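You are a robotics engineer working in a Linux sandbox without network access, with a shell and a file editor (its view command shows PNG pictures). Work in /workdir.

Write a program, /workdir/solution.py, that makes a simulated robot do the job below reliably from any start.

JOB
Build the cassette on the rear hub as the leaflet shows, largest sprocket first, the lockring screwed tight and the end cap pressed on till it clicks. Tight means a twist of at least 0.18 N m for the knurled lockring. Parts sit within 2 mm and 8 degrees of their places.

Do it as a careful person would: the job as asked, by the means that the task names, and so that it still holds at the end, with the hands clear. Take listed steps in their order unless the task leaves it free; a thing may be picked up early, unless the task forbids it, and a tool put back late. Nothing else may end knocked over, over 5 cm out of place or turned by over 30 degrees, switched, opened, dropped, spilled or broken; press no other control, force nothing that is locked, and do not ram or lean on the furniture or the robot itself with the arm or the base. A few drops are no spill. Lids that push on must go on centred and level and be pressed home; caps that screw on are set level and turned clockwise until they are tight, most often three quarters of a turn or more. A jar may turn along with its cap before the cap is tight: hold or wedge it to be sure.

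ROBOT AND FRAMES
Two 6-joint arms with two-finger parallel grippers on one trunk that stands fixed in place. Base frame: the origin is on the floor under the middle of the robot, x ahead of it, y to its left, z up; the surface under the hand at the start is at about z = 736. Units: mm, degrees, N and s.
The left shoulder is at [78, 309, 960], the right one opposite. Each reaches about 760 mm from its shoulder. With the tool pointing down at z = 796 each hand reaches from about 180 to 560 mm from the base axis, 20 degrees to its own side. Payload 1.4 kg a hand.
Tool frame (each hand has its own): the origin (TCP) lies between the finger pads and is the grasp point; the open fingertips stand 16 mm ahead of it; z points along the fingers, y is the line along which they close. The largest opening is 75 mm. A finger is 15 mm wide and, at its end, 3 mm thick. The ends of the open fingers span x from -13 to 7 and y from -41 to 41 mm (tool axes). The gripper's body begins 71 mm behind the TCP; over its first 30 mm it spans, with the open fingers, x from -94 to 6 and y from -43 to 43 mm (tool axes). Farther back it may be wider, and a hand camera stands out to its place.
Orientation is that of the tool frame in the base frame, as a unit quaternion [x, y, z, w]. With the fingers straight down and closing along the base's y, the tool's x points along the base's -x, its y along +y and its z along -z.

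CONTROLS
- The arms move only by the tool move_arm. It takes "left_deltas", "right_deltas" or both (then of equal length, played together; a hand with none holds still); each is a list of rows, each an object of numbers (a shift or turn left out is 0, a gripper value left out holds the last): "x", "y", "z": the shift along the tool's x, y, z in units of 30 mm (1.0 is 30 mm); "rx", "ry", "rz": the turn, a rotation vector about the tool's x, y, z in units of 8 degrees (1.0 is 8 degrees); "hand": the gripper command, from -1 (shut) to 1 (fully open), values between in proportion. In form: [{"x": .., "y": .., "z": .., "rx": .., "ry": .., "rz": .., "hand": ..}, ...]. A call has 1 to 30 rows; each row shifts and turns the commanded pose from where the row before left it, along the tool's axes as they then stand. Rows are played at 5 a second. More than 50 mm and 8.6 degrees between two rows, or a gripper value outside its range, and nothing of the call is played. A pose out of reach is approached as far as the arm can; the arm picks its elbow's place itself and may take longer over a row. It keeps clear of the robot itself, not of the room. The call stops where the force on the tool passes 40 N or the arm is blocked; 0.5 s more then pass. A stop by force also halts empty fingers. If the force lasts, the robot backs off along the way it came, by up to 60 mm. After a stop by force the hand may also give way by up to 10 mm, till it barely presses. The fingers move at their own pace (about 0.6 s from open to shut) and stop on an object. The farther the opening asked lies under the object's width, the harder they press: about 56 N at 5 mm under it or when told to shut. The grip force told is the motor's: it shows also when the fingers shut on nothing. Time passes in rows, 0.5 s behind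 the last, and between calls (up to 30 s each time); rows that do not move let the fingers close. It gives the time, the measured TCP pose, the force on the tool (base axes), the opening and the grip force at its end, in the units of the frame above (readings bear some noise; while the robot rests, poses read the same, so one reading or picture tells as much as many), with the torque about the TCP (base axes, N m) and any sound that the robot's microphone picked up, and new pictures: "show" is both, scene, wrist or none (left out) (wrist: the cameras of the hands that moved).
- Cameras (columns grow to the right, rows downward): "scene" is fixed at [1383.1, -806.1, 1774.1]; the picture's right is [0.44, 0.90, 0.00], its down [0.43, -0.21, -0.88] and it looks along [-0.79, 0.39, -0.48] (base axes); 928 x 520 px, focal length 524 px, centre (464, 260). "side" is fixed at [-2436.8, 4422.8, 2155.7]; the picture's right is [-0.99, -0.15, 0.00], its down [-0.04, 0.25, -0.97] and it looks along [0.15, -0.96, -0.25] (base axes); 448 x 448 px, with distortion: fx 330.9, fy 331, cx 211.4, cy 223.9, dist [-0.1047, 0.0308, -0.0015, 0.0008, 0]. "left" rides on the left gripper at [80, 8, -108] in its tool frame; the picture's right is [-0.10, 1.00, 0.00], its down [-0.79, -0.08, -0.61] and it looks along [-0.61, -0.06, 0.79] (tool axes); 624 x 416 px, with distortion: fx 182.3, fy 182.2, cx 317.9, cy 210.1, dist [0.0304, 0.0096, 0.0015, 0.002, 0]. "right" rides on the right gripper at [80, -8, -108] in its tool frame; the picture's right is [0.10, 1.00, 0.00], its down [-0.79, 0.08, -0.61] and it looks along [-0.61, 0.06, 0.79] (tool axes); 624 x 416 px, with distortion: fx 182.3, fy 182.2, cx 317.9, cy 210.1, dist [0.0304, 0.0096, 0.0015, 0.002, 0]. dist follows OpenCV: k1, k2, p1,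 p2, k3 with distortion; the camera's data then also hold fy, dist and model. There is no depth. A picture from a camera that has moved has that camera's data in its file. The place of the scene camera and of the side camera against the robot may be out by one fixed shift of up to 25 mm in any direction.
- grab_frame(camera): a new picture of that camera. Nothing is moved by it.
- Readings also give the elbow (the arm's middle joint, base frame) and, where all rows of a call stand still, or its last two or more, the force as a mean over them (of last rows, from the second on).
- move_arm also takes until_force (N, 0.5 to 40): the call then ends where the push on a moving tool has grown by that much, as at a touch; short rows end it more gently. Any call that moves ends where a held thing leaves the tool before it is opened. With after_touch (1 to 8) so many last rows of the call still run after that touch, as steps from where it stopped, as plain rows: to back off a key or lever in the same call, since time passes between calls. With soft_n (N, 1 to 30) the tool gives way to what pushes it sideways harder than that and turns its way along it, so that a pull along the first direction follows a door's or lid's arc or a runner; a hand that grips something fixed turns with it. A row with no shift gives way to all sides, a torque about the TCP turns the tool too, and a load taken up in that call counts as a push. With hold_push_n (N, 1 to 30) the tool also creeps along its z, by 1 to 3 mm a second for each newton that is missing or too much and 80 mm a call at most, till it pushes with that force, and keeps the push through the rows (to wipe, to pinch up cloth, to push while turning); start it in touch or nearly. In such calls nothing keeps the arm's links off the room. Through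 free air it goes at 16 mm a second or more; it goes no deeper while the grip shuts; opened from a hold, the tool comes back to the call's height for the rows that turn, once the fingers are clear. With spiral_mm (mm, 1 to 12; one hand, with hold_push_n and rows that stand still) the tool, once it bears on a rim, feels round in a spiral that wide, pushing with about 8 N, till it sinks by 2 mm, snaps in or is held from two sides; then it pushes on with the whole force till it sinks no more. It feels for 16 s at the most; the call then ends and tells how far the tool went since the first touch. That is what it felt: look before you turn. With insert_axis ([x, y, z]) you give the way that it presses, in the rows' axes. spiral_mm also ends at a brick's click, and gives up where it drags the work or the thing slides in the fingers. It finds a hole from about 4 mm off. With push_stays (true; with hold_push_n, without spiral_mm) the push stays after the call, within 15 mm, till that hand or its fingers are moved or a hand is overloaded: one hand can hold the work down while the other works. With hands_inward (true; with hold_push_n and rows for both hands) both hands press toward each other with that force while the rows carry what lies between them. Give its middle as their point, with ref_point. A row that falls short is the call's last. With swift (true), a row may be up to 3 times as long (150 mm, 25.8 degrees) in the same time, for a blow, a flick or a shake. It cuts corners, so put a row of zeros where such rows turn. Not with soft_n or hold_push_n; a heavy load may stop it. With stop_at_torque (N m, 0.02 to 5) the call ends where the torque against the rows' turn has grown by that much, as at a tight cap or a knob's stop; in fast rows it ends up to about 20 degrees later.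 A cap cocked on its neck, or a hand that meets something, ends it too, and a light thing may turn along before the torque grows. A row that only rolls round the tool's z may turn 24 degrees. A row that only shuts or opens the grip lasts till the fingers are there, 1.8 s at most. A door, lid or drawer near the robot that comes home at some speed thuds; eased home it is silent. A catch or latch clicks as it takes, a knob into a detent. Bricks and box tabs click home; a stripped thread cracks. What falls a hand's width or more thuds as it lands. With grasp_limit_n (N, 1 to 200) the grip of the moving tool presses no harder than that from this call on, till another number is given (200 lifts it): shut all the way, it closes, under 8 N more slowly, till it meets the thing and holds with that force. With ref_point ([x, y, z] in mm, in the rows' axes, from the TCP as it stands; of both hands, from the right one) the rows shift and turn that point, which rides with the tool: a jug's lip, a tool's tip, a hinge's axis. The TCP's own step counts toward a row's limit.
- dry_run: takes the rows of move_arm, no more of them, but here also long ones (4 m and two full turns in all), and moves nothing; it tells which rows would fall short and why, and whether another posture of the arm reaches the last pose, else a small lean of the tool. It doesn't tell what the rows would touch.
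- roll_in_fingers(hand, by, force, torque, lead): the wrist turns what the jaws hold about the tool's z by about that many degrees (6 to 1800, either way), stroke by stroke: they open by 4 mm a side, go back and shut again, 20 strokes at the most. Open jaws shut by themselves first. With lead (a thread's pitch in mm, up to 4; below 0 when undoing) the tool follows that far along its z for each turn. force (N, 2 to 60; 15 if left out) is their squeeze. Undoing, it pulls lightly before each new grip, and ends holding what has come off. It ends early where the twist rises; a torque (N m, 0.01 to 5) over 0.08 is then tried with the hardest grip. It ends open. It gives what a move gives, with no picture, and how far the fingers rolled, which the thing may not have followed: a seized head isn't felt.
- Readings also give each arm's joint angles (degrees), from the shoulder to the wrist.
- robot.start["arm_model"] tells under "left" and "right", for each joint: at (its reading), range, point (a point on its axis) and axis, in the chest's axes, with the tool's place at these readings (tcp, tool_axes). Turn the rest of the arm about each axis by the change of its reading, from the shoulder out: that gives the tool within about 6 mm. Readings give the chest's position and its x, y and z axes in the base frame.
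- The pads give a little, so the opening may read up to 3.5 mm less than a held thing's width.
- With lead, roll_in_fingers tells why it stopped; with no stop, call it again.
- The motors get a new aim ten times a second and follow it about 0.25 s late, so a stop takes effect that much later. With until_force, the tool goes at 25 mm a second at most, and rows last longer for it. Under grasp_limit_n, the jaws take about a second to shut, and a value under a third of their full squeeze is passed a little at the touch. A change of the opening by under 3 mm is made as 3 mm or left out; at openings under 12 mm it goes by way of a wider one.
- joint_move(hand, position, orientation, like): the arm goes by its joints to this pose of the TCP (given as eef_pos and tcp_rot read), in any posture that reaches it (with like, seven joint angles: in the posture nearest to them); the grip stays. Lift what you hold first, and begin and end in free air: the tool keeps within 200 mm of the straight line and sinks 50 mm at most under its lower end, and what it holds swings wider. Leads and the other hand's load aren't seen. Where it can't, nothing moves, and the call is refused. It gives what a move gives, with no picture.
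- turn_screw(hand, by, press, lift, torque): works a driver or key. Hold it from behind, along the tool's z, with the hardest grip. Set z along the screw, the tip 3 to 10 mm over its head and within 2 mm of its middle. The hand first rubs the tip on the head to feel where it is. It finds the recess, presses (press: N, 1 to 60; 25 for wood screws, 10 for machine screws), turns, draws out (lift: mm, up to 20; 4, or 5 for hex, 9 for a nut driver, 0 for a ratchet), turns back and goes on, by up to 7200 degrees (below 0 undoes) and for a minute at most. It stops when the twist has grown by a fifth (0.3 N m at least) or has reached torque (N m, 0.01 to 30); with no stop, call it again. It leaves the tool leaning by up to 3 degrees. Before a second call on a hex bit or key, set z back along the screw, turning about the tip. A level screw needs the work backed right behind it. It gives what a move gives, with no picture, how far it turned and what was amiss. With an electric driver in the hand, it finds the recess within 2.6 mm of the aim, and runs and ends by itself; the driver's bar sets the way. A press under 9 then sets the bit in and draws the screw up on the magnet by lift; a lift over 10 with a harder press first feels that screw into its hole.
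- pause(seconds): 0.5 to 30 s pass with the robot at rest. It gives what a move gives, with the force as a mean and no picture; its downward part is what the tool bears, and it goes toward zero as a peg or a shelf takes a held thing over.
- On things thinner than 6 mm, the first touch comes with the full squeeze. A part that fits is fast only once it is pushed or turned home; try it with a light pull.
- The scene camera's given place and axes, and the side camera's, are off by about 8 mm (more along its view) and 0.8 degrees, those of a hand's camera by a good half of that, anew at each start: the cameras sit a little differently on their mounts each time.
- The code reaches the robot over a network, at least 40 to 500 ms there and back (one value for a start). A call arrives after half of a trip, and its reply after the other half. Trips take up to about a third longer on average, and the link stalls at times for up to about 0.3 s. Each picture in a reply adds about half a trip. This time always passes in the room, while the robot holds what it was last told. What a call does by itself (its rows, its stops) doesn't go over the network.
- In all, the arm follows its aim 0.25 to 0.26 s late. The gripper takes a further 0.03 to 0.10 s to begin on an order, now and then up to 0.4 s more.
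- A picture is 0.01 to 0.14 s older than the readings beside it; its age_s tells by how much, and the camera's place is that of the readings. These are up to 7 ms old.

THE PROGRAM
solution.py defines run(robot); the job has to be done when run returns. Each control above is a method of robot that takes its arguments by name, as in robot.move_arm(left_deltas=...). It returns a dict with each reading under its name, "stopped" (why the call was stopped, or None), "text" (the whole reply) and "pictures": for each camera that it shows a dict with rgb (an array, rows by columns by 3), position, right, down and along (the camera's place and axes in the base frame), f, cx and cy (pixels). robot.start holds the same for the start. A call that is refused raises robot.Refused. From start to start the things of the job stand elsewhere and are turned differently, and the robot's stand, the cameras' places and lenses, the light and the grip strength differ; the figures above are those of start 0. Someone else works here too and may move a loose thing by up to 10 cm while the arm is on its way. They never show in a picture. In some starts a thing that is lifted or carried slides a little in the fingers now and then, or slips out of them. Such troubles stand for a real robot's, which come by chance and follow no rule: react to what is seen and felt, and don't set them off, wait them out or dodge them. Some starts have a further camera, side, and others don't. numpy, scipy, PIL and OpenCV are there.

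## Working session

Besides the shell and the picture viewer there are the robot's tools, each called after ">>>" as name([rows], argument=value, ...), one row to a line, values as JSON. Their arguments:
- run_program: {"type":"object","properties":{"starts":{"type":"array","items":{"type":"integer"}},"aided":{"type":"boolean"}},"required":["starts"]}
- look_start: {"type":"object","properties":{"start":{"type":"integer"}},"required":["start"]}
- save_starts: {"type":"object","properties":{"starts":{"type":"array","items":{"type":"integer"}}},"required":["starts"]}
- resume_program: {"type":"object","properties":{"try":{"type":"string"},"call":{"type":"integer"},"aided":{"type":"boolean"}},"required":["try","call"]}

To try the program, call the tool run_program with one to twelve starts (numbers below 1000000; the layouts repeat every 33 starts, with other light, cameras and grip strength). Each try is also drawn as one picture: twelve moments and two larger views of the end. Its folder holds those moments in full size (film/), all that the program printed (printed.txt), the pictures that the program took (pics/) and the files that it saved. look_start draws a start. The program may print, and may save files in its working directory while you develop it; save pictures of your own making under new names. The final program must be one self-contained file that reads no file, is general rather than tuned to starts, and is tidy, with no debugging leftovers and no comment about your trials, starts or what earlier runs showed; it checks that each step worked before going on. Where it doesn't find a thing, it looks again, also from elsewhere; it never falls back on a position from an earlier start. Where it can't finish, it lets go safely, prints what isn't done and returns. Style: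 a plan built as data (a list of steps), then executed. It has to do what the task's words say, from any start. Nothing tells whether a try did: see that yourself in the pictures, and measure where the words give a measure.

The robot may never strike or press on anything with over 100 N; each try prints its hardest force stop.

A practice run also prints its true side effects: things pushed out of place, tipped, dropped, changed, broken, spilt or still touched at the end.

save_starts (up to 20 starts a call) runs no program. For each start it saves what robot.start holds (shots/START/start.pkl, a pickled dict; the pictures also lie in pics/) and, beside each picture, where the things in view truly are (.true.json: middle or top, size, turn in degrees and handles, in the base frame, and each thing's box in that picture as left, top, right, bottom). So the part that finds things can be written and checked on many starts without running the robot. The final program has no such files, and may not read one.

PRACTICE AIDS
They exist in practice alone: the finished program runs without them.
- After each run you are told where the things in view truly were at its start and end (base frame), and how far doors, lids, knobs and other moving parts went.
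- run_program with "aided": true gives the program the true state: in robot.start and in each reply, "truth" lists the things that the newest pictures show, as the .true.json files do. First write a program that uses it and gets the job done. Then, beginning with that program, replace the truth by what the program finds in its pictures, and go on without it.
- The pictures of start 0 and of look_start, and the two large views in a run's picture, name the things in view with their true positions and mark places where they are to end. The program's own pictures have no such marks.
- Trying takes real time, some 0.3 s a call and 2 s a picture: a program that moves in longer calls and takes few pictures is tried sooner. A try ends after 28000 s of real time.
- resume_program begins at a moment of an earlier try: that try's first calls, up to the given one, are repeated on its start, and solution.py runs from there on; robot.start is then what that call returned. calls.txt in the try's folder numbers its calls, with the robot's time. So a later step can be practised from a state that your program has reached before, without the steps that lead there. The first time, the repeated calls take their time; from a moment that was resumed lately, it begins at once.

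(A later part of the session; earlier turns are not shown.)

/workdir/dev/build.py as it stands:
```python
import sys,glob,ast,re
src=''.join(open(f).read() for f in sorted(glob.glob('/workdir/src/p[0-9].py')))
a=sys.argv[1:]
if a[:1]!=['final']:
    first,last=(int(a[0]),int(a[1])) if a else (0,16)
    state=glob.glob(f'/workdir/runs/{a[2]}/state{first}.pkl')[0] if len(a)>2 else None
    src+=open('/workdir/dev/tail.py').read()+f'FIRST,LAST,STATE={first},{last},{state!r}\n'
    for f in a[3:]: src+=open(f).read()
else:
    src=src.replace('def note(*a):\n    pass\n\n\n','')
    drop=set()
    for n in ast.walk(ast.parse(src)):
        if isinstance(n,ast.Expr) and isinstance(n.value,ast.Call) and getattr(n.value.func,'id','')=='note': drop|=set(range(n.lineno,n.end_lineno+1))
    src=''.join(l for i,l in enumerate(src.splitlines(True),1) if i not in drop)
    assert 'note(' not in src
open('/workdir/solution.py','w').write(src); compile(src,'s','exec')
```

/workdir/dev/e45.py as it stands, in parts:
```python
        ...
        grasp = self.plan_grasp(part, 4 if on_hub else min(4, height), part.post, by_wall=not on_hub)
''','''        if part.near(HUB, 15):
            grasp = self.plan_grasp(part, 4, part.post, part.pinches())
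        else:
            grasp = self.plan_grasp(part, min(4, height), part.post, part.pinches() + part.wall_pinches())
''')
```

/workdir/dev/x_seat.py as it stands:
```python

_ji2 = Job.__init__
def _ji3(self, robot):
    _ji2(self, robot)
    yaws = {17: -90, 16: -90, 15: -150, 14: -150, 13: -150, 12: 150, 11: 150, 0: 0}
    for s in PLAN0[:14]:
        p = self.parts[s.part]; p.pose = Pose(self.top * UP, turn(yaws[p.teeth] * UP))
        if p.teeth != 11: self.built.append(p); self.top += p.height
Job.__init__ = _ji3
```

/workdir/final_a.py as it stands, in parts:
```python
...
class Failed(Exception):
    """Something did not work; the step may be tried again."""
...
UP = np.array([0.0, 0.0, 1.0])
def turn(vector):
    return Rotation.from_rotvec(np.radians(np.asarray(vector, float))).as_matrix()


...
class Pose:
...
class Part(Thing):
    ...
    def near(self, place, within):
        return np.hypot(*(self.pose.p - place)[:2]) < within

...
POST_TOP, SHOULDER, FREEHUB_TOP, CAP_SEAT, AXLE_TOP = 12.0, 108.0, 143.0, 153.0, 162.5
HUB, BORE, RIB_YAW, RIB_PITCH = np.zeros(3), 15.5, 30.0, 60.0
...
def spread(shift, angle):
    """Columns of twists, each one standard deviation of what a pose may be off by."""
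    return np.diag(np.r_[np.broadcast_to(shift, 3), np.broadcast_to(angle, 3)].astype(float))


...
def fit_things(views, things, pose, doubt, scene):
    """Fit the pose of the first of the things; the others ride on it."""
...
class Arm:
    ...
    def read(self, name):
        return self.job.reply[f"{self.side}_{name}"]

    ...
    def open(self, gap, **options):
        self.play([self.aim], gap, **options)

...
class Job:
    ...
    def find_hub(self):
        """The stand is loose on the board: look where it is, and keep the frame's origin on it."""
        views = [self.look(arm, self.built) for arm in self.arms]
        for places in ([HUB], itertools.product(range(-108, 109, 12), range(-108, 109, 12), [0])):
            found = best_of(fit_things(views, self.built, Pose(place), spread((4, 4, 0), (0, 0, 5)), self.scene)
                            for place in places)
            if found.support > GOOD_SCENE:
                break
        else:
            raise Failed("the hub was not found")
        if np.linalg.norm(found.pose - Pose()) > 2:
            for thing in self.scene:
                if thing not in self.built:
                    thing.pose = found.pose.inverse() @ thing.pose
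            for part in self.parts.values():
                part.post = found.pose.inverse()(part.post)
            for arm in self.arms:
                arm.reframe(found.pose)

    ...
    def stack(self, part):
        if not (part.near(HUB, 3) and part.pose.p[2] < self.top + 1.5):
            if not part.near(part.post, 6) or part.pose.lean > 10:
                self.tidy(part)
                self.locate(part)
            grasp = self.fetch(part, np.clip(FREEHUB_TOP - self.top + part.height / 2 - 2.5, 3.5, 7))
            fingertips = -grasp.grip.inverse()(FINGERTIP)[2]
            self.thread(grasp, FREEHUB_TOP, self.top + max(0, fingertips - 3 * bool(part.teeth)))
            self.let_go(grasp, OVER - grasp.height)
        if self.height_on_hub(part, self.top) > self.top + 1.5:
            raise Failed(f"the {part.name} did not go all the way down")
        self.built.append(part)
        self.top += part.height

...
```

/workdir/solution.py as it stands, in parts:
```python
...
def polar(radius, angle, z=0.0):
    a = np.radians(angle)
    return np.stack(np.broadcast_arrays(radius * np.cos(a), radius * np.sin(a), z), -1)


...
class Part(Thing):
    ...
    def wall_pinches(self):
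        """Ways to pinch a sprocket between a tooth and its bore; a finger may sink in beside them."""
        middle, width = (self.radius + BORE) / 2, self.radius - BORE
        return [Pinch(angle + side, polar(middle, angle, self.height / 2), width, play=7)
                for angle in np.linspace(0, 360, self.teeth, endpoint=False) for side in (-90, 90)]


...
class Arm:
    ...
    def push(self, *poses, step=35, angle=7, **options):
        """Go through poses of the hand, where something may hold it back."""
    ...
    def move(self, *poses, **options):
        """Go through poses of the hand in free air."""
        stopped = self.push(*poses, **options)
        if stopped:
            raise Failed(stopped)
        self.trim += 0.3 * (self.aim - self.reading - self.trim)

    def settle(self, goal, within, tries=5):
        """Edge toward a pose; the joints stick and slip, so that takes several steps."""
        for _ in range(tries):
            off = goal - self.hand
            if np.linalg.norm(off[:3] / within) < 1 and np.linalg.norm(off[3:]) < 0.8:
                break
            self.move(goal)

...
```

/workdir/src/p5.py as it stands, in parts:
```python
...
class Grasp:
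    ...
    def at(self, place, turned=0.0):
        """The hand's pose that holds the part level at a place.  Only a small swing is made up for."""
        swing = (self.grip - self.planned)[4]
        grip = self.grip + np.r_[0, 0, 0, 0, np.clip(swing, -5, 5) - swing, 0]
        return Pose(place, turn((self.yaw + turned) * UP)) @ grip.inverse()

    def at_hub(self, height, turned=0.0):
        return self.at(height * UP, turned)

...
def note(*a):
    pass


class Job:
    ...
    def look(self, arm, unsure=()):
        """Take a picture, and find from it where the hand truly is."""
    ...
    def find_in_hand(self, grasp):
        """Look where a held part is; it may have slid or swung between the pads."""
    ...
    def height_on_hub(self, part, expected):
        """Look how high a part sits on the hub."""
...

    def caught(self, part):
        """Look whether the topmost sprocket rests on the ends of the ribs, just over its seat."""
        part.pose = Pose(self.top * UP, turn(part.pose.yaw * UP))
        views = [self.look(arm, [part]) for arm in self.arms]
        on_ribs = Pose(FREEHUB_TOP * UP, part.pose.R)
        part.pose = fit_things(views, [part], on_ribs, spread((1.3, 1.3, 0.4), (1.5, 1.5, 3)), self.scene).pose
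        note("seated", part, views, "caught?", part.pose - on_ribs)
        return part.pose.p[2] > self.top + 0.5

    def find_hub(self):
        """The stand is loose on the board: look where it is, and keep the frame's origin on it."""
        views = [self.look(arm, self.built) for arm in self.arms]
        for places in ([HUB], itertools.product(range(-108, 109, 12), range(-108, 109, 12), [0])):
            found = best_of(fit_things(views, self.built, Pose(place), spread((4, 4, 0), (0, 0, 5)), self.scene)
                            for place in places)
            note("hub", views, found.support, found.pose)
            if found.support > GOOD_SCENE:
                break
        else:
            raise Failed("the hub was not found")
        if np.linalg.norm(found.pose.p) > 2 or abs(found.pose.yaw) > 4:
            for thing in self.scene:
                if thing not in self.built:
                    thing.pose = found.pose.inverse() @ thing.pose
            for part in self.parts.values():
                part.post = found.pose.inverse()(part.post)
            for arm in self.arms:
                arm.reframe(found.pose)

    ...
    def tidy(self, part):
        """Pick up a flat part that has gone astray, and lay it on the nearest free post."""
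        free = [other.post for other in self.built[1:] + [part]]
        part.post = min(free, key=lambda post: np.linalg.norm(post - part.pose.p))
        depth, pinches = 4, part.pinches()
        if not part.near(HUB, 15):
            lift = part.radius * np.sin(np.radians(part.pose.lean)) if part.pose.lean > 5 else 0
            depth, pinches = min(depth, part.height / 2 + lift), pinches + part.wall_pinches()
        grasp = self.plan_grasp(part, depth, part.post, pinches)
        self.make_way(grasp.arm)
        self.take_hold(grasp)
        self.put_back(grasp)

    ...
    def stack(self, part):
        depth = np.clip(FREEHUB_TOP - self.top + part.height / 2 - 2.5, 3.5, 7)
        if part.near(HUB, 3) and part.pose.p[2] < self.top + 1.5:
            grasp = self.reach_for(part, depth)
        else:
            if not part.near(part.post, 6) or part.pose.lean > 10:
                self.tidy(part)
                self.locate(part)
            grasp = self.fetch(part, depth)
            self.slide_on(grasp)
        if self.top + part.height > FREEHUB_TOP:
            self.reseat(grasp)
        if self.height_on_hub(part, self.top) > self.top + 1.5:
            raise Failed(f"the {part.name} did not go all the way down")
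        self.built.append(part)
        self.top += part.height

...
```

View /tmp/a.png

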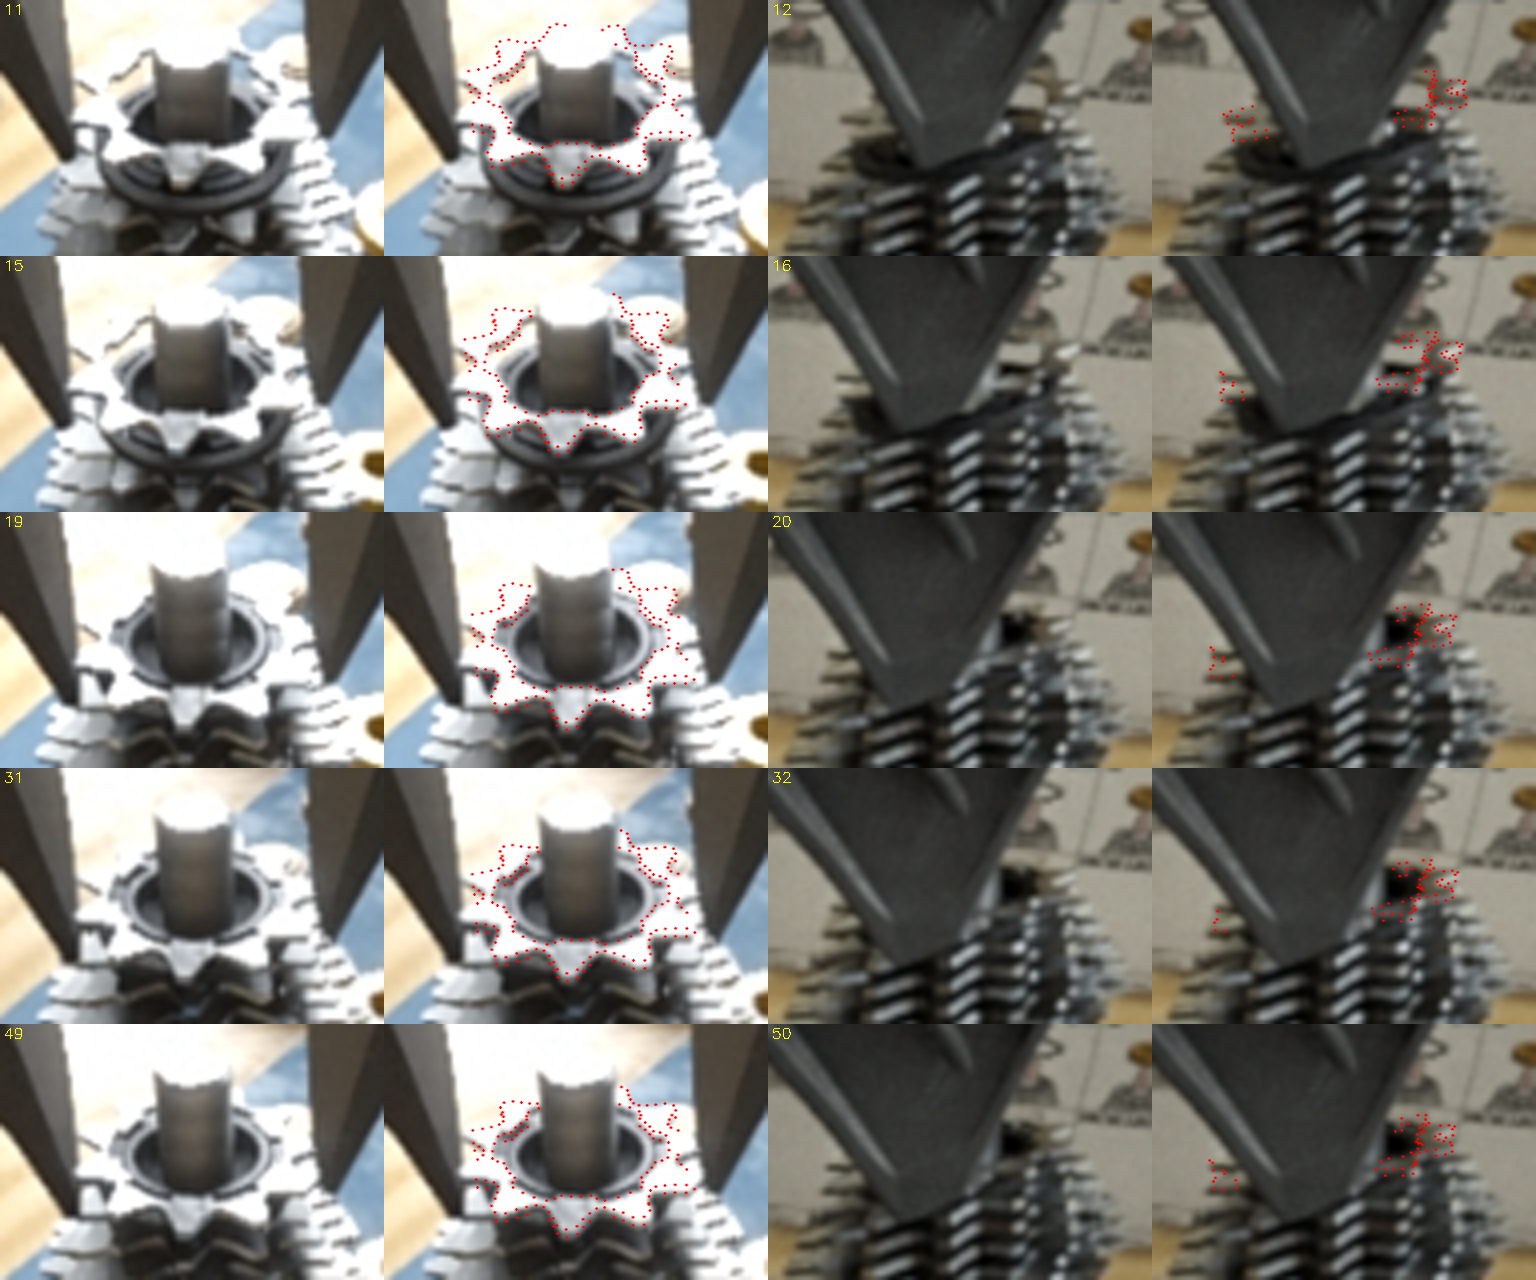

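```bash
cd /workdir && python - <<'E'
import glob,re,numpy as np
rows=[]
for f in sorted(glob.glob('runs/0[2345]*/log.txt')):
    if f<'runs/026': continue
    for l in open(f):
        m=re.match(r'entry (\d+) \[(.*?)\] (\S+) 141.60',l)
        if m:
            x,y,z=map(float,m[2].split()); rows.append((round(z+17*np.sin(np.radians(float(m[3]))),2),z,round(float(np.hypot(x,y)),1),f[5:-8]))
rows.sort()
print(len(rows)); print([(float(r[0]),r[2]) for r in rows if r[0]<143.0])
E
```

```text
36
[(141.29, 0.7), (141.34, 0.3), (141.35, 0.2), (141.37, 0.4), (141.42, 0.1), (141.43, 0.2), (141.46, 0.3), (141.48, 0.0), (141.52, 0.1), (141.69, 0.2), (141.7, 0.1), (141.89, 0.3), (141.91, 0.0), (142.17, 0.3), (142.33, 0.2), (142.63, 0.8), (142.75, 0.5), (142.76, 0.9), (142.76, 0.9)]
```

```bash
cd /workdir && ls -d src* && cp src/p5.py /tmp/p5_reseat.py && cp src_v7/p5.py src/p5.py && python - <<'E'
f='src/p5.py'; s=open(f).read()
def rep(a,b):
    global s
    assert s.count(a)==1,a
    s=s.replace(a,b)
rep('''        if not (part.near(HUB, 3) and part.pose.p[2] < self.top + 1.5):
''','''        topmost = self.top + part.height > FREEHUB_TOP
        if topmost or not (part.near(HUB, 3) and part.pose.p[2] < self.top + 1.5):
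''')
rep('''        if self.height_on_hub(part, self.top) > self.top + 1.5:
''','''        if topmost and self.caught(part):
            raise Failed(f"the {part.name} has caught on the ends of the ribs")
        if self.height_on_hub(part, self.top) > self.top + 1.5:
''')
rep('''    def find_hub(self):
''','''    def caught(self, part):
        """Look whether the topmost sprocket rests on the ends of the ribs, just over its seat."""
        part.pose = Pose(self.top * UP, turn(part.pose.yaw * UP))
        views = [self.look(arm, [part]) for arm in self.arms]
        on_ribs = Pose(FREEHUB_TOP * UP, part.pose.R)
        part.pose = fit_things(views, [part], on_ribs, spread((1.3, 1.3, 0.4), (1.5, 1.5, 3)), self.scene).pose
        note("seated", part, views, "caught?", part.pose - on_ribs)
        return part.pose.p[2] > self.top + 0.5

    def find_hub(self):
''')
rep('if np.linalg.norm(found.pose - Pose()) > 2:','if np.linalg.norm(found.pose.p) > 2 or abs(found.pose.yaw) > 4:')
open(f,'w').write(s)
E
cd dev && python build.py final && python lint.py; cp ../solution.py ../final_b.py; diff ../final_a.py ../final_b.py
cat > x_seat2.py <<'E'
_st = Job.stack
def _first(self, part):
    Job.stack = _st
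    raise Failed("(test) caught")
Job.stack = _first
E
python build.py 13 14 && cat x_seat.py x_seat2.py >> ../solution.py
```

```text
src
src_v1
src_v2
src_v3
src_v4
src_v5
src_v6
src_v7
unused globals {'run'}
uncalled run
uncalled screw_on
uncalled press_on
unused attrs set()
951a952,959
>     def caught(self, part):
>         """Look whether the topmost sprocket rests on the ends of the ribs, just over its seat."""
>         part.pose = Pose(self.top * UP, turn(part.pose.yaw * UP))
>         views = [self.look(arm, [part]) for arm in self.arms]
>         on_ribs = Pose(FREEHUB_TOP * UP, part.pose.R)
>         part.pose = fit_things(views, [part], on_ribs, spread((1.3, 1.3, 0.4), (1.5, 1.5, 3)), self.scene).pose
>         return part.pose.p[2] > self.top + 0.5
> 
962c970
<         if np.linalg.norm(found.pose - Pose()) > 2:
---
>         if np.linalg.norm(found.pose.p) > 2 or abs(found.pose.yaw) > 4:
1345c1353,1354
<         if not (part.near(HUB, 3) and part.pose.p[2] < self.top + 1.5):
---
>         topmost = self.top + part.height > FREEHUB_TOP
>         if topmost or not (part.near(HUB, 3) and part.pose.p[2] < self.top + 1.5):
1352a1362,1363
>         if topmost and self.caught(part):
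>             raise Failed(f"the {part.name} has caught on the ends of the ribs")
```

>>> resume_program(try="047_start5003", call=475, aided=true)

```text
start 5003: the program ran to its end; ended at 1019 s after 180 calls; force stops 0; side effects: none; picture: runs/052_start5003/film.png
truly, at the start (base frame, mm): thick spacer middle [468.0, -167.0, 763.0], turned -86.0 degrees; seventeen tooth sprocket middle [533.0, 324.0, 762.0], turned -55.0 degrees; thin spacer middle [367.0, -94.0, 762.0], turned -86.0 degrees; sixteen tooth sprocket middle [341.0, 310.0, 762.0], turned -78.0 degrees; thin spacer middle [373.0, -174.0, 762.0], turned -86.0 degrees; fifteen tooth sprocket middle [444.0, 228.0, 762.0], turned -101.0 degrees; thin spacer middle [379.0, -254.0, 762.0], turned -86.0 degrees; fourteen tooth sprocket middle [355.0, 131.0, 762.0], turned -124.0 degrees; thin spacer middle [474.0, -247.0, 762.0], turned -86.0 degrees; thirteen tooth sprocket middle [546.0, 145.0, 762.0], turned -147.0 degrees; thin spacer middle [568.0, -239.0, 762.0], turned -86.0 degrees; twelve tooth sprocket middle [437.0, 317.0, 762.0], turned -170.0 degrees; thin spacer middle [562.0, -160.0, 762.0], turned -86.0 degrees; eleven tooth sprocket middle [348.0, 220.0, 762.0], turned 167.0 degrees; knurled lockring middle [462.0, -87.0, 763.0], turned 4.0 degrees; axle end cap middle [556.0, -80.0, 764.0], turned 4.0 degrees
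truly, at the end (base frame, mm): seventeen tooth sprocket middle [463.0, 28.0, 862.0], turned -86.0 degrees; sixteen tooth sprocket middle [463.0, 29.0, 867.0], turned -86.0 degrees; thin spacer middle [463.0, 29.0, 889.0], turned -72.0 degrees; fifteen tooth sprocket middle [463.0, 29.0, 872.0], turned -146.0 degrees; fourteen tooth sprocket middle [463.0, 28.0, 876.0], turned -146.0 degrees; thin spacer middle [463.0, 28.0, 884.0], turned -50.0 degrees; thirteen tooth sprocket middle [463.0, 28.0, 881.0], turned -146.0 degrees; twelve tooth sprocket middle [463.0, 28.0, 886.0], turned 155.0 degrees; eleven tooth sprocket middle [463.0, 29.0, 891.0], turned 156.0 degrees; knurled lockring middle [462.0, -87.0, 763.0], turned 4.0 degrees; axle end cap middle [556.0, -80.0, 764.0], turned 4.0 degrees; freehub stand middle [463.0, 28.0, 830.0], turned -86.0 degrees; cassette kit board middle [453.0, 28.0, 761.0], turned -86.0 degrees; cassette leaflet middle [752.0, 176.0, 869.0], turned -85.0 degrees; folded blue t-shirt middle [672.0, -425.0, 789.0], turned -86.0 degrees; blue t-shirt middle [607.0, 539.0, 768.0], its own corners (two of the hem, then the upper outer ends) [[530.0, 526.0, 738.0], [602.0, 541.0, 738.0], [666.0, 442.0, 738.0], [548.0, 610.0, 738.0]], the middle of its top edge [694.0, 521.0, 742.0], 20% lying open
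sprocket 11, attempt 1: (test) caught
sprocket 11, attempt 2: the sprocket 11 could not be gripped
The cassette is built, the lockring is tight and the end cap has clicked on.
```

```bash
cd /workdir && cp final_a.py solution.py; d=$(ls -d runs/*_start5003 | tail -1); grep -v -E "^look|^   c" $d/log.txt | cut -c1-170 | tail -n +5 | head -70
```

```text
hub (#4,#5) 0.55 [ 0.44 -0.1   0.    0.    0.   -4.34] elev[462,29,892]/154/2
!! (test) caught
hub (#8,#9) 0.55 [-0.15 -0.07  0.    0.    0.    0.82] elev[462,29,892]/154/2
stray sprocket 11 (#11,#12) [0.0 0.0 156.6] (0.49,0.49,0.50,0.59) [-1.3 2.1 141.3] 2.93
stray sprocket 11 (#13,#14) [-1.3 2.1 141.3] (0.52,0.52,0.52,0.57) [-0.3 2.2 143.2] 1.71
== step 13 sprocket 11 after call 30 cpu 8
grasp sprocket 11 left tilt 15
onpost sprocket 11 (#15) 0.72 [-0.0 0.4 0.0 0.0 0.0 -0.1]
closed 38.10 48.34 0.70 [-0.3 0.7 2.0 -0.2 -0.1 -0.1]
closed 38.10 48.34 0.90 [-1.5 -1.0 0.6 -0.4 0.1 0.3]
closed 38.10 48.34 0.30 [-1.0 -0.0 0.1 -0.4 0.5 0.0]
closed 38.30 48.34 0.80 [-0.3 -0.7 0.4 -0.4 0.4 0.0]
!! Failed('the sprocket 11 could not be gripped')
!! the sprocket 11 could not be gripped
hub (#23,#24) 0.56 [0.04 0.38 0.   0.   0.   0.11] elev[467,21,892]/121/9
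stray sprocket 11 (#25,#26) [0.0 0.0 156.6] (0.59,0.60,0.60,0.60) [5.2 -6.0 141.9] 9.02
stray sprocket 11 (#27,#28) [5.2 -6.0 141.9] (0.55,0.55,0.55,0.58) [5.7 -6.2 142.3] 9.16
grasp sprocket 11 left tilt 25
onpost sprocket 11 (#29) 0.74 [-0.4 -0.3 0.0 -0.0 -0.0 0.2]
closed 46.20 48.34 42.80 [-0.5 0.2 0.2 -0.2 -0.0 -0.1]
route [90.0 65.0 90.0 65.0]
held sprocket 11 (#32,#33) (0.71,0.70,0.71,0.56) 0 [78.1 114.6 41.0 -0.7 0.4] -5.25 slip [0.1 -0.0 0.5 0.6 0.0 1.3]
held sprocket 11 (#34,#35) (0.71,0.70,0.71,0.66) 0 [84.8 117.1 29.6 -0.0 -0.5] -3.41 slip [0.1 0.0 0.7 0.1 -0.0 0.1]
stray sprocket 11 (#36,#37) [84.0 116.9 0.0] (0.64,0.64,0.71,0.77) [83.5 117.1 12.0] 0.03
stray sprocket 11 (#38,#39) [83.4 117.1 12.3] (0.65,0.65,0.73,0.79) [83.6 117.2 12.0] 0.73
grasp sprocket 11 left tilt 15
route [40.0 110.0 40.0 110.0]
watch 242.70
onpost sprocket 11 (#40) 0.79 [0.6 1.2 0.0 0.0 0.0 -0.2]
closed 46.20 48.34 42.60 [0.7 -0.7 -0.7 -0.4 -0.5 -0.2]
held sprocket 11 (#43,#44) (0.68,0.68,0.69,0.68) 0 [1.6 -0.6 186.4 0.3 -0.4] 0.75 slip [-0.2 -0.0 0.8 -0.1 0.0 -0.2]
hubseen 0.52 [-0.0 -0.1 0.0]
held sprocket 11 (#45,#46) (0.66,0.65,0.66,0.52) 0 [-0.2 -1.1 145.5 0.6 -0.0] -0.03 slip [-0.6 0.0 1.3 0.0 -0.0 0.1]
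held sprocket 11 (#47,#48) (0.68,0.67,0.68,0.48) 0 [-0.0 -1.6 150.9 -0.2 -0.6] -0.15 slip [-0.5 0.0 0.9 -0.0 0.0 -0.0]
held sprocket 11 (#49,#50) (0.65,0.65,0.65,0.59) 0 [0.2 1.1 145.1 -0.1 0.2] 0.39 slip [-0.8 0.0 1.3 -0.1 -0.0 -0.2]
held sprocket 11 (#51,#52) (0.63,0.63,0.64,0.47) 0 [-0.8 1.8 142.4 -0.0 0.2] 0.46 slip [-0.7 0.0 1.5 -0.0 -0.0 -0.2]
entry 0 [-0.8 1.8 142.4] 0.16 141.60
held sprocket 11 (#53,#54) (0.61,0.63,0.62,0.58) 0 [-0.0 0.1 141.7 -0.0 0.2] -0.22 slip [-0.5 0.0 1.2 0.1 0.0 0.4]
entry 0 [-0.0 0.1 141.7] 0.22 141.60
seated sprocket 11 (#55,#56) caught? [0.0 1.1 -2.4 -1.4 2.0 5.2] elev[463,29,891]/156/0
seated sprocket 11 (#57,#58) 0.66 [0.6 1.0 -1.4 -0.5 0.2 0.7] elev[463,29,891]/156/0
```

```bash
cd /workdir && python - <<'E'
f='src/p5.py'; s=open(f).read()
def rep(a,b):
    global s
    assert s.count(a)==1,a
    s=s.replace(a,b)
rep('abs(found.pose.yaw) > 4:','abs(found.pose.yaw) > 7:')
rep('''        depth, pinches = 4, part.pinches()
        if not part.near(HUB, 15):
            lift = part.radius * np.sin(np.radians(part.pose.lean)) if part.pose.lean > 5 else 0
            depth, pinches = min(depth, part.height / 2 + lift), pinches + part.wall_pinches()
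''','''        if part.near(HUB, 15):
            depth, pinches = 4 + np.clip(part.pose.p[2] - self.top, 0, 1) * bool(part.teeth), part.pinches()
        else:
            lift = part.radius * np.sin(np.radians(part.pose.lean)) if part.pose.lean > 5 else 0
            depth, pinches = min(4, part.height / 2 + lift), part.pinches() + part.wall_pinches()
''')
open(f,'w').write(s)
E
cd dev && python build.py final && cp ../solution.py ../final_b.py
cat > x_catch.py <<'E'

_th = Job.thread
def _miss(self, grasp, mouth, release):
    if grasp.part.teeth != 11: return _th(self, grasp, mouth, release)
    Job.thread = _th
    off = polar(1.6, np.random.default_rng().uniform(0, 360))
    grasp.arm.move(grasp.at_hub(mouth + 5), step=15)
    for _ in range(2):
        grasp.arm.settle(grasp.at(off + (mouth + 2.5) * UP), (0.5, 0.5, 2), 4); self.find_in_hand(grasp)
    grasp.arm.push(grasp.at(off + (mouth - 1) * UP), step=1.5)
Job.thread = _miss
E
python build.py 0 14 && cat x_catch.py >> ../solution.py
```

```text
(no output)
```

>>> run_program(starts=[5003,5009,5018,5024,331,357], aided=true)

```text
start 5003: the program ran to its end; ended at 795 s after 536 calls; force stops 0; side effects: none; picture: runs/053_start5003/film.png
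truly, at the start (base frame, mm): thick spacer middle [468.0, -167.0, 763.0], turned -86.0 degrees; seventeen tooth sprocket middle [533.0, 324.0, 762.0], turned -55.0 degrees; thin spacer middle [367.0, -94.0, 762.0], turned -86.0 degrees; sixteen tooth sprocket middle [341.0, 310.0, 762.0], turned -78.0 degrees; thin spacer middle [373.0, -174.0, 762.0], turned -86.0 degrees; fifteen tooth sprocket middle [444.0, 228.0, 762.0], turned -101.0 degrees; thin spacer middle [379.0, -254.0, 762.0], turned -86.0 degrees; fourteen tooth sprocket middle [355.0, 131.0, 762.0], turned -124.0 degrees; thin spacer middle [474.0, -247.0, 762.0], turned -86.0 degrees; thirteen tooth sprocket middle [546.0, 145.0, 762.0], turned -147.0 degrees; thin spacer middle [568.0, -239.0, 762.0], turned -86.0 degrees; twelve tooth sprocket middle [437.0, 317.0, 762.0], turned -170.0 degrees; thin spacer middle [562.0, -160.0, 762.0], turned -86.0 degrees; eleven tooth sprocket middle [348.0, 220.0, 762.0], turned 167.0 degrees; knurled lockring middle [462.0, -87.0, 763.0], turned 4.0 degrees; axle end cap middle [556.0, -80.0, 764.0], turned 4.0 degrees
truly, at the end (base frame, mm): seventeen tooth sprocket middle [463.0, 28.0, 862.0], turned -86.0 degrees; sixteen tooth sprocket middle [463.0, 28.0, 867.0], turned -86.0 degrees; thin spacer middle [463.0, 28.0, 889.0], turned -71.0 degrees; fifteen tooth sprocket middle [463.0, 28.0, 872.0], turned -146.0 degrees; fourteen tooth sprocket middle [463.0, 28.0, 876.0], turned -146.0 degrees; thin spacer middle [463.0, 28.0, 884.0], turned -51.0 degrees; thirteen tooth sprocket middle [463.0, 28.0, 881.0], turned -146.0 degrees; twelve tooth sprocket middle [463.0, 28.0, 886.0], turned 154.0 degrees; eleven tooth sprocket middle [463.0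, 28.0, 891.0], turned 154.0 degrees; knurled lockring middle [462.0, -87.0, 763.0], turned 4.0 degrees; axle end cap middle [556.0, -80.0, 764.0], turned 4.0 degrees; freehub stand middle [463.0, 28.0, 830.0], turned -86.0 degrees; cassette kit board middle [453.0, 28.0, 761.0], turned -86.0 degrees; folded blue t-shirt middle [672.0, -425.0, 789.0], turned -86.0 degrees; folded blue t-shirt middle [673.0, -424.0, 768.0], turned -84.0 degrees; cassette leaflet middle [752.0, 176.0, 869.0], turned -85.0 degrees
The cassette is built, the lockring is tight and the end cap has clicked on.

start 5009: the program ran to its end; ended at 718 s after 502 calls; force stops 0; side effects: none; picture: runs/053_start5009/film.png
truly, at the start (base frame, mm): thick spacer middle [400.0, -112.0, 764.0], turned -85.0 degrees; seventeen tooth sprocket middle [462.0, 379.0, 763.0], turned -54.0 degrees; thin spacer middle [299.0, -40.0, 763.0], turned -85.0 degrees; sixteen tooth sprocket middle [271.0, 364.0, 763.0], turned -77.0 degrees; thin spacer middle [305.0, -120.0, 763.0], turned -85.0 degrees; fifteen tooth sprocket middle [374.0, 282.0, 763.0], turned -100.0 degrees; thin spacer middle [312.0, -200.0, 763.0], turned -85.0 degrees; fourteen tooth sprocket middle [286.0, 184.0, 763.0], turned -123.0 degrees; thin spacer middle [406.0, -192.0, 763.0], turned -85.0 degrees; thirteen tooth sprocket middle [477.0, 200.0, 763.0], turned -146.0 degrees; thin spacer middle [501.0, -185.0, 763.0], turned -85.0 degrees; twelve tooth sprocket middle [367.0, 371.0, 763.0], turned -169.0 degrees; thin spacer middle [495.0, -105.0, 763.0], turned -85.0 degrees; eleven tooth sprocket middle [278.0, 274.0, 763.0], turned 168.0 degrees; knurled lockring middle [393.0, -33.0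, 764.0], turned 5.0 degrees; axle end cap middle [488.0, -25.0, 765.0], turned 5.0 degrees
truly, at the end (base frame, mm): thick spacer middle [394.0, 83.0, 860.0], turned -61.0 degrees; seventeen tooth sprocket middle [394.0, 83.0, 863.0], turned -85.0 degrees; sixteen tooth sprocket middle [394.0, 83.0, 868.0], turned -145.0 degrees; thin spacer middle [394.0, 82.0, 890.0], turned -71.0 degrees; fifteen tooth sprocket middle [394.0, 83.0, 873.0], turned -146.0 degrees; fourteen tooth sprocket middle [394.0, 83.0, 877.0], turned -85.0 degrees; thirteen tooth sprocket middle [394.0, 83.0, 882.0], turned -145.0 degrees; thin spacer middle [394.0, 83.0, 875.0], turned -51.0 degrees; twelve tooth sprocket middle [394.0, 82.0, 887.0], turned 155.0 degrees; thin spacer middle [394.0, 82.0, 880.0], turned -62.0 degrees; eleven tooth sprocket middle [394.0, 83.0, 892.0], turned 95.0 degrees; knurled lockring middle [393.0, -33.0, 764.0], turned 5.0 degrees; axle end cap middle [488.0, -25.0, 765.0], turned 5.0 degrees; freehub stand middle [394.0, 83.0, 831.0], turned -85.0 degrees; cassette kit board middle [384.0, 82.0, 762.0], turned -85.0 degrees; folded blue t-shirt middle [605.0, -369.0, 790.0], turned -85.0 degrees
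The cassette is built, the lockring is tight and the end cap has clicked on.

start 5018: the program ran to its end; ended at 914 s after 766 calls; force stops 0; side effects: none; picture: runs/053_start5018/film.png
truly, at the start (base frame, mm): thick spacer middle [450.0, -101.0, 766.0], turned -83.0 degrees; seventeen tooth sprocket middle [494.0, 393.0, 765.0], turned -52.0 degrees; thin spacer middle [346.0, -33.0, 765.0], turned -83.0 degrees; sixteen tooth sprocket middle [304.0, 370.0, 765.0], turned -75.0 degrees; thin spacer middle [355.0, -112.0, 765.0], turned -83.0 degrees; fifteen tooth sprocket middle [410.0, 292.0, 765.0], turned -98.0 degrees; thin spacer middle [365.0, -192.0, 765.0], turned -83.0 degrees; fourteen tooth sprocket middle [325.0, 191.0, 765.0], turned -121.0 degrees; thin spacer middle [459.0, -180.0, 765.0], turned -83.0 degrees; thirteen tooth sprocket middle [515.0, 214.0, 765.0], turned -144.0 degrees; thin spacer middle [553.0, -169.0, 765.0], turned -83.0 degrees; twelve tooth sprocket middle [399.0, 381.0, 765.0], turned -167.0 degrees; thin spacer middle [544.0, -90.0, 765.0], turned -83.0 degrees; eleven tooth sprocket middle [314.0, 281.0, 765.0], turned 170.0 degrees; knurled lockring middle [440.0, -22.0, 766.0], turned 7.0 degrees; axle end cap middle [535.0, -10.0, 766.0], turned 7.0 degrees
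truly, at the end (base frame, mm): seventeen tooth sprocket middle [437.0, 94.0, 865.0], turned -84.0 degrees; sixteen tooth sprocket middle [437.0, 94.0, 870.0], turned -143.0 degrees; thin spacer middle [437.0, 94.0, 891.0], turned -74.0 degrees; fifteen tooth sprocket middle [437.0, 94.0, 874.0], turned -83.0 degrees; fourteen tooth sprocket middle [437.0, 94.0, 879.0], turned -143.0 degrees; thirteen tooth sprocket middle [437.0, 94.0, 884.0], turned -143.0 degrees; twelve tooth sprocket middle [437.0, 94.0, 889.0], turned 156.0 degrees; eleven tooth sprocket middle [437.0, 94.0, 894.0], turned 157.0 degrees; knurled lockring middle [440.0, -22.0, 766.0], turned 7.0 degrees; axle end cap middle [535.0, -10.0, 766.0], turned 7.0 degrees; freehub stand middle [437.0, 94.0, 833.0], turned -83.0 degrees; cassette kit board middle [427.0, 93.0, 763.0], turned -83.0 degrees; folded blue t-shirt middle [664.0, -350.0, 792.0], turned -83.0 degrees; folded blue t-shirt middle [665.0, -349.0, 770.0], turned -82.0 degrees; cassette leaflet middle [704.0, 207.0, 872.0], turned -83.0 degrees; folded blue t-shirt middle [670.0, -356.0, 750.0], turned -85.0 degrees
sprocket 15, attempt 1: stopped in row 5 (left hand): the held thing left the tool; the commanded pose is now the measured one
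sprocket 11, attempt 1: the sprocket 11 has caught on the ends of the ribs
sprocket 11, attempt 2: the sprocket 11 has caught on the ends of the ribs
The cassette is built, the lockring is tight and the end cap has clicked on.

start 5024: the program ran to its end; ended at 868 s after 606 calls; force stops 0; side effects: none; picture: runs/053_start5024/film.png
truly, at the start (base frame, mm): thick spacer middle [491.0, -177.0, 770.0], turned -92.0 degrees; seventeen tooth sprocket middle [611.0, 304.0, 769.0], turned -61.0 degrees; thin spacer middle [399.0, -93.0, 770.0], turned -92.0 degrees; sixteen tooth sprocket middle [419.0, 311.0, 769.0], turned -84.0 degrees; thin spacer middle [396.0, -173.0, 770.0], turned -92.0 degrees; fifteen tooth sprocket middle [512.0, 218.0, 769.0], turned -107.0 degrees; thin spacer middle [393.0, -253.0, 770.0], turned -92.0 degrees; fourteen tooth sprocket middle [412.0, 132.0, 769.0], turned -130.0 degrees; thin spacer middle [488.0, -257.0, 770.0], turned -92.0 degrees; thirteen tooth sprocket middle [604.0, 124.0, 769.0], turned -153.0 degrees; thin spacer middle [582.0, -260.0, 770.0], turned -92.0 degrees; twelve tooth sprocket middle [515.0, 308.0, 769.0], turned -176.0 degrees; thin spacer middle [585.0, -180.0, 770.0], turned -92.0 degrees; eleven tooth sprocket middle [416.0, 222.0, 769.0], turned 161.0 degrees; knurled lockring middle [494.0, -97.0, 771.0], turned -2.0 degrees; axle end cap middle [589.0, -100.0, 771.0], turned -2.0 degrees
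truly, at the end (base frame, mm): seventeen tooth sprocket middle [508.0, 18.0, 869.0], turned -92.0 degrees; sixteen tooth sprocket middle [508.0, 18.0, 874.0], turned -92.0 degrees; thin spacer middle [508.0, 18.0, 896.0], turned -75.0 degrees; fifteen tooth sprocket middle [508.0, 18.0, 879.0], turned -152.0 degrees; fourteen tooth sprocket middle [508.0, 18.0, 884.0], turned -152.0 degrees; thin spacer middle [508.0, 18.0, 891.0], turned -65.0 degrees; thirteen tooth sprocket middle [508.0, 18.0, 889.0], turned -152.0 degrees; twelve tooth sprocket middle [508.0, 18.0, 893.0], turned 148.0 degrees; eleven tooth sprocket middle [508.0, 18.0, 898.0], turned 147.0 degrees; knurled lockring middle [494.0, -97.0, 771.0], turned -2.0 degrees; axle end cap middle [589.0, -100.0, 771.0], turned -2.0 degrees; freehub stand middle [508.0, 18.0, 837.0], turned -92.0 degrees; cassette kit board middle [498.0, 18.0, 768.0], turned -92.0 degrees; folded blue t-shirt middle [664.0, -456.0, 796.0], turned -92.0 degrees; folded blue t-shirt middle [665.0, -455.0, 775.0], turned -91.0 degrees; folded blue t-shirt middle [669.0, -463.0, 754.0], turned -94.0 degrees
sprocket 11, attempt 1: the sprocket 11 has caught on the ends of the ribs
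The cassette is built, the lockring is tight and the end cap has clicked on.

start 331: the program ran to its end; ended at 644 s after 611 calls; force stops 0; side effects: none; picture: runs/053_start331/film.png
truly, at the start (base frame, mm): thick spacer middle [464.0, -163.0, 770.0], turned -96.0 degrees; seventeen tooth sprocket middle [612.0, 310.0, 769.0], turned -65.0 degrees; thin spacer middle [377.0, -74.0, 769.0], turned -96.0 degrees; sixteen tooth sprocket middle [421.0, 328.0, 769.0], turned -88.0 degrees; thin spacer middle [370.0, -154.0, 769.0], turned -96.0 degrees; fifteen tooth sprocket middle [508.0, 230.0, 769.0], turned -111.0 degrees; thin spacer middle [362.0, -234.0, 769.0], turned -96.0 degrees; fourteen tooth sprocket middle [404.0, 149.0, 769.0], turned -134.0 degrees; thin spacer middle [456.0, -243.0, 769.0], turned -96.0 degrees; thirteen tooth sprocket middle [595.0, 131.0, 769.0], turned -157.0 degrees; thin spacer middle [551.0, -252.0, 769.0], turned -96.0 degrees; twelve tooth sprocket middle [517.0, 319.0, 769.0], turned -180.0 degrees; eleven tooth sprocket middle [412.0, 239.0, 769.0], turned 157.0 degrees; knurled lockring middle [472.0, -83.0, 770.0], turned -6.0 degrees; axle end cap middle [566.0, -92.0, 771.0], turned -6.0 degrees; freehub stand middle [493.0, 30.0, 837.0], turned -96.0 degrees
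truly, at the end (base frame, mm): seventeen tooth sprocket middle [493.0, 30.0, 869.0], turned -96.0 degrees; sixteen tooth sprocket middle [493.0, 30.0, 874.0], turned -95.0 degrees; thin spacer middle [493.0, 30.0, 896.0], turned -82.0 degrees; fifteen tooth sprocket middle [493.0, 30.0, 879.0], turned -155.0 degrees; fourteen tooth sprocket middle [493.0, 30.0, 883.0], turned -156.0 degrees; thirteen tooth sprocket middle [493.0, 30.0, 888.0], turned -155.0 degrees; twelve tooth sprocket middle [493.0, 30.0, 893.0], turned 145.0 degrees; eleven tooth sprocket middle [493.0, 30.0, 898.0], turned 145.0 degrees; knurled lockring middle [472.0, -83.0, 770.0], turned -6.0 degrees; axle end cap middle [566.0, -92.0, 771.0], turned -6.0 degrees; freehub stand middle [493.0, 30.0, 837.0], turned -96.0 degrees; cassette kit board middle [483.0, 31.0, 768.0], turned -96.0 degrees; folded blue t-shirt middle [621.0, -452.0, 796.0], turned -95.0 degrees; folded blue t-shirt middle [623.0, -451.0, 775.0], turned -94.0 degrees; folded blue t-shirt middle [625.0, -459.0, 754.0], turned -97.0 degrees; blue t-shirt middle [722.0, 508.0, 775.0], its own corners (two of the hem, then the upper outer ends) [[644.0, 509.0, 745.0], [717.0, 512.0, 745.0], [763.0, 403.0, 745.0], [676.0, 589.0, 745.0]], the middle of its top edge [804.0, 476.0, 749.0], 20% lying open
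thin spacer 6, attempt 1: the thin spacer 6 does not go on
The cassette is built, the lockring is tight and the end cap has clicked on.

start 357: the program ran to its end; ended at 717 s after 604 calls; force stops 0; side effects: none; picture: runs/053_start357/film.png
truly, at the start (base frame, mm): thick spacer middle [394.0, -148.0, 764.0], turned -87.0 degrees; seventeen tooth sprocket middle [472.0, 341.0, 763.0], turned -56.0 degrees; thin spacer middle [295.0, -73.0, 764.0], turned -87.0 degrees; sixteen tooth sprocket middle [280.0, 332.0, 763.0], turned -79.0 degrees; thin spacer middle [299.0, -153.0, 764.0], turned -87.0 degrees; fifteen tooth sprocket middle [381.0, 247.0, 763.0], turned -102.0 degrees; thin spacer middle [303.0, -233.0, 764.0], turned -87.0 degrees; fourteen tooth sprocket middle [289.0, 152.0, 763.0], turned -125.0 degrees; thin spacer middle [398.0, -228.0, 764.0], turned -87.0 degrees; thirteen tooth sprocket middle [481.0, 162.0, 763.0], turned -148.0 degrees; thin spacer middle [493.0, -223.0, 764.0], turned -87.0 degrees; twelve tooth sprocket middle [376.0, 336.0, 763.0], turned -171.0 degrees; thin spacer middle [489.0, -143.0, 764.0], turned -87.0 degrees; eleven tooth sprocket middle [285.0, 242.0, 763.0], turned 166.0 degrees; knurled lockring middle [390.0, -68.0, 765.0], turned 3.0 degrees; axle end cap middle [485.0, -64.0, 765.0], turned 3.0 degrees
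truly, at the end (base frame, mm): seventeen tooth sprocket middle [394.0, 47.0, 863.0], turned -87.0 degrees; sixteen tooth sprocket middle [395.0, 47.0, 868.0], turned -147.0 degrees; thin spacer middle [394.0, 47.0, 890.0], turned -75.0 degrees; fifteen tooth sprocket middle [395.0, 47.0, 873.0], turned -147.0 degrees; fourteen tooth sprocket middle [395.0, 47.0, 878.0], turned -87.0 degrees; thirteen tooth sprocket middle [395.0, 47.0, 883.0], turned -147.0 degrees; twelve tooth sprocket middle [394.0, 47.0, 887.0], turned 152.0 degrees; eleven tooth sprocket middle [395.0, 47.0, 892.0], turned 154.0 degrees; knurled lockring middle [390.0, -68.0, 765.0], turned 3.0 degrees; axle end cap middle [485.0, -64.0, 765.0], turned 3.0 degrees; freehub stand middle [395.0, 47.0, 832.0], turned -87.0 degrees; cassette kit board middle [385.0, 47.0, 762.0], turned -87.0 degrees; folded blue t-shirt middle [592.0, -411.0, 790.0], turned -87.0 degrees; folded blue t-shirt middle [593.0, -410.0, 769.0], turned -86.0 degrees; folded blue t-shirt middle [597.0, -418.0, 748.0], turned -89.0 degrees; blue t-shirt middle [552.0, 553.0, 770.0], its own corners (two of the hem, then the upper outer ends) [[475.0, 543.0, 740.0], [546.0, 556.0, 740.0], [608.0, 455.0, 739.0], [494.0, 626.0, 739.0]], the middle of its top edge [638.0, 534.0, 743.0], 20% lying open
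sprocket 11, attempt 1: the sprocket 11 has caught on the ends of the ribs
The cassette is built, the lockring is tight and the end cap has clicked on.
```

```bash
cd /workdir && cp final_b.py solution.py; for d in runs/053_*; do echo $d; sed -n '/== step 13/,$p' $d/log.txt | grep -E "^seated|^closed|^!! [a-z]|^hub |^entry" | cut -c1-130; done
```

```text
runs/053_start331
closed 46.40 48.34 51.70 [0.9 0.0 0.6 -0.1 0.1 -0.1]
seated sprocket 11 (#232,#233) caught? [0.2 0.1 -1.4 -0.3 -0.1 -0.2] elev[493,30,898]/145/0
seated sprocket 11 (#234,#235) 0.70 [0.2 0.1 -0.1 -0.2 -0.0 0.0] elev[493,30,898]/145/0
runs/053_start357
closed 46.50 48.34 47.90 [0.3 -0.4 -0.0 -0.0 -0.0 -0.2]
seated sprocket 11 (#190,#191) caught? [1.9 -1.3 -0.3 0.5 2.7 -0.2] elev[396,46,894]/153/2
!! the sprocket 11 has caught on the ends of the ribs
hub (#194,#195) 0.55 [ 0.37 -0.05  0.    0.    0.   -1.91] elev[396,46,894]/153/2
closed 46.50 48.34 58.50 [1.4 0.5 -1.0 -0.0 -0.0 -0.0]
closed 46.50 48.34 47.90 [-0.5 -0.0 0.5 0.0 -0.0 -0.3]
entry 0 [-0.7 -0.2 142.8] 0.08 141.60
entry 0 [0.3 0.3 142.5] 0.05 141.60
entry 12 [0.3 0.0 141.5] 0.11 141.60
seated sprocket 11 (#228,#229) caught? [0.3 0.2 -1.8 -0.1 0.6 0.0] elev[395,47,892]/154/0
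seated sprocket 11 (#230,#231) 0.64 [0.3 0.3 -0.4 -0.1 0.3 0.1] elev[395,47,892]/154/0
runs/053_start5003
closed 46.20 48.34 51.30 [0.4 -0.7 -0.2 -0.3 -0.1 -0.2]
seated sprocket 11 (#193,#194) caught? [0.5 -0.1 -1.8 -1.3 0.5 -0.4] elev[463,28,891]/154/0
seated sprocket 11 (#195,#196) 0.65 [0.4 -0.0 -0.4 -0.4 0.3 0.3] elev[463,28,891]/154/0
runs/053_start5009
closed 46.60 48.34 53.40 [-0.0 -0.1 -0.1 0.1 -0.0 0.4]
seated sprocket 11 (#189,#190) caught? [0.3 -0.2 -2.0 -1.5 0.6 -0.7] elev[394,83,892]/95/0
seated sprocket 11 (#191,#192) 0.65 [0.3 -0.1 -0.5 -0.6 0.1 0.3] elev[394,83,892]/95/0
runs/053_start5018
closed 46.10 48.34 54.70 [-0.0 0.1 -0.1 -0.1 0.2 -0.1]
seated sprocket 11 (#198,#199) caught? [-0.7 1.8 0.2 -1.9 -1.5 0.8] elev[436,95,895]/157/2
!! the sprocket 11 has caught on the ends of the ribs
hub (#202,#203) 0.55 [ 0.15 -0.17  0.    0.    0.   -1.32] elev[436,95,895]/157/2
closed 46.40 48.34 46.50 [1.6 0.2 0.6 -0.0 -0.2 -0.2]
closed 46.40 48.34 47.30 [1.1 -0.4 -0.6 -0.1 -0.1 -0.3]
entry 0 [-1.4 1.0 142.8] 0.06 142.64
seated sprocket 11 (#230,#231) caught? [-1.4 1.1 0.3 -0.9 -1.8 0.1] elev[435,95,895]/157/2
!! the sprocket 11 has caught on the ends of the ribs
hub (#234,#235) 0.53 [ 0.03 -0.66  0.    0.    0.   -1.75] elev[435,95,895]/157/2
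closed 46.40 48.34 47.50 [1.4 1.8 -0.8 -0.0 -0.1 -0.3]
closed 46.40 48.34 45.30 [1.5 0.6 -0.3 0.2 -0.3 0.0]
closed 46.30 48.34 47.10 [0.7 -0.0 0.6 -0.2 0.1 -0.3]
entry 0 [0.2 -0.0 141.3] 0.10 141.60
seated sprocket 11 (#265,#266) caught? [-0.1 0.2 -1.4 -0.3 0.6 0.2] elev[437,94,894]/157/0
seated sprocket 11 (#267,#268) 0.67 [-0.1 0.2 -0.0 -0.1 0.2 0.1] elev[437,94,894]/157/0
runs/053_start5024
closed 46.40 48.34 50.40 [0.5 -0.5 -0.7 0.1 -0.4 -0.3]
seated sprocket 11 (#187,#188) caught? [-1.7 0.9 0.2 -1.2 -2.6 0.1] elev[506,19,900]/147/2
!! the sprocket 11 has caught on the ends of the ribs
hub (#191,#192) 0.52 [ 0.45 -0.63  0.    0.    0.   -1.15] elev[506,19,900]/147/2
closed 46.40 48.34 43.00 [0.9 -0.2 1.4 -0.4 -0.3 -0.2]
closed 46.40 48.34 42.80 [0.0 -0.1 -0.3 0.0 0.1 -0.3]
entry 0 [1.0 -0.7 140.7] 0.19 141.61
seated sprocket 11 (#218,#219) caught? [0.4 -0.3 -1.5 -0.4 0.1 -0.6] elev[508,18,898]/147/0
seated sprocket 11 (#220,#221) 0.65 [0.3 -0.3 -0.2 -0.2 0.1 0.1] elev[508,18,898]/147/0
```

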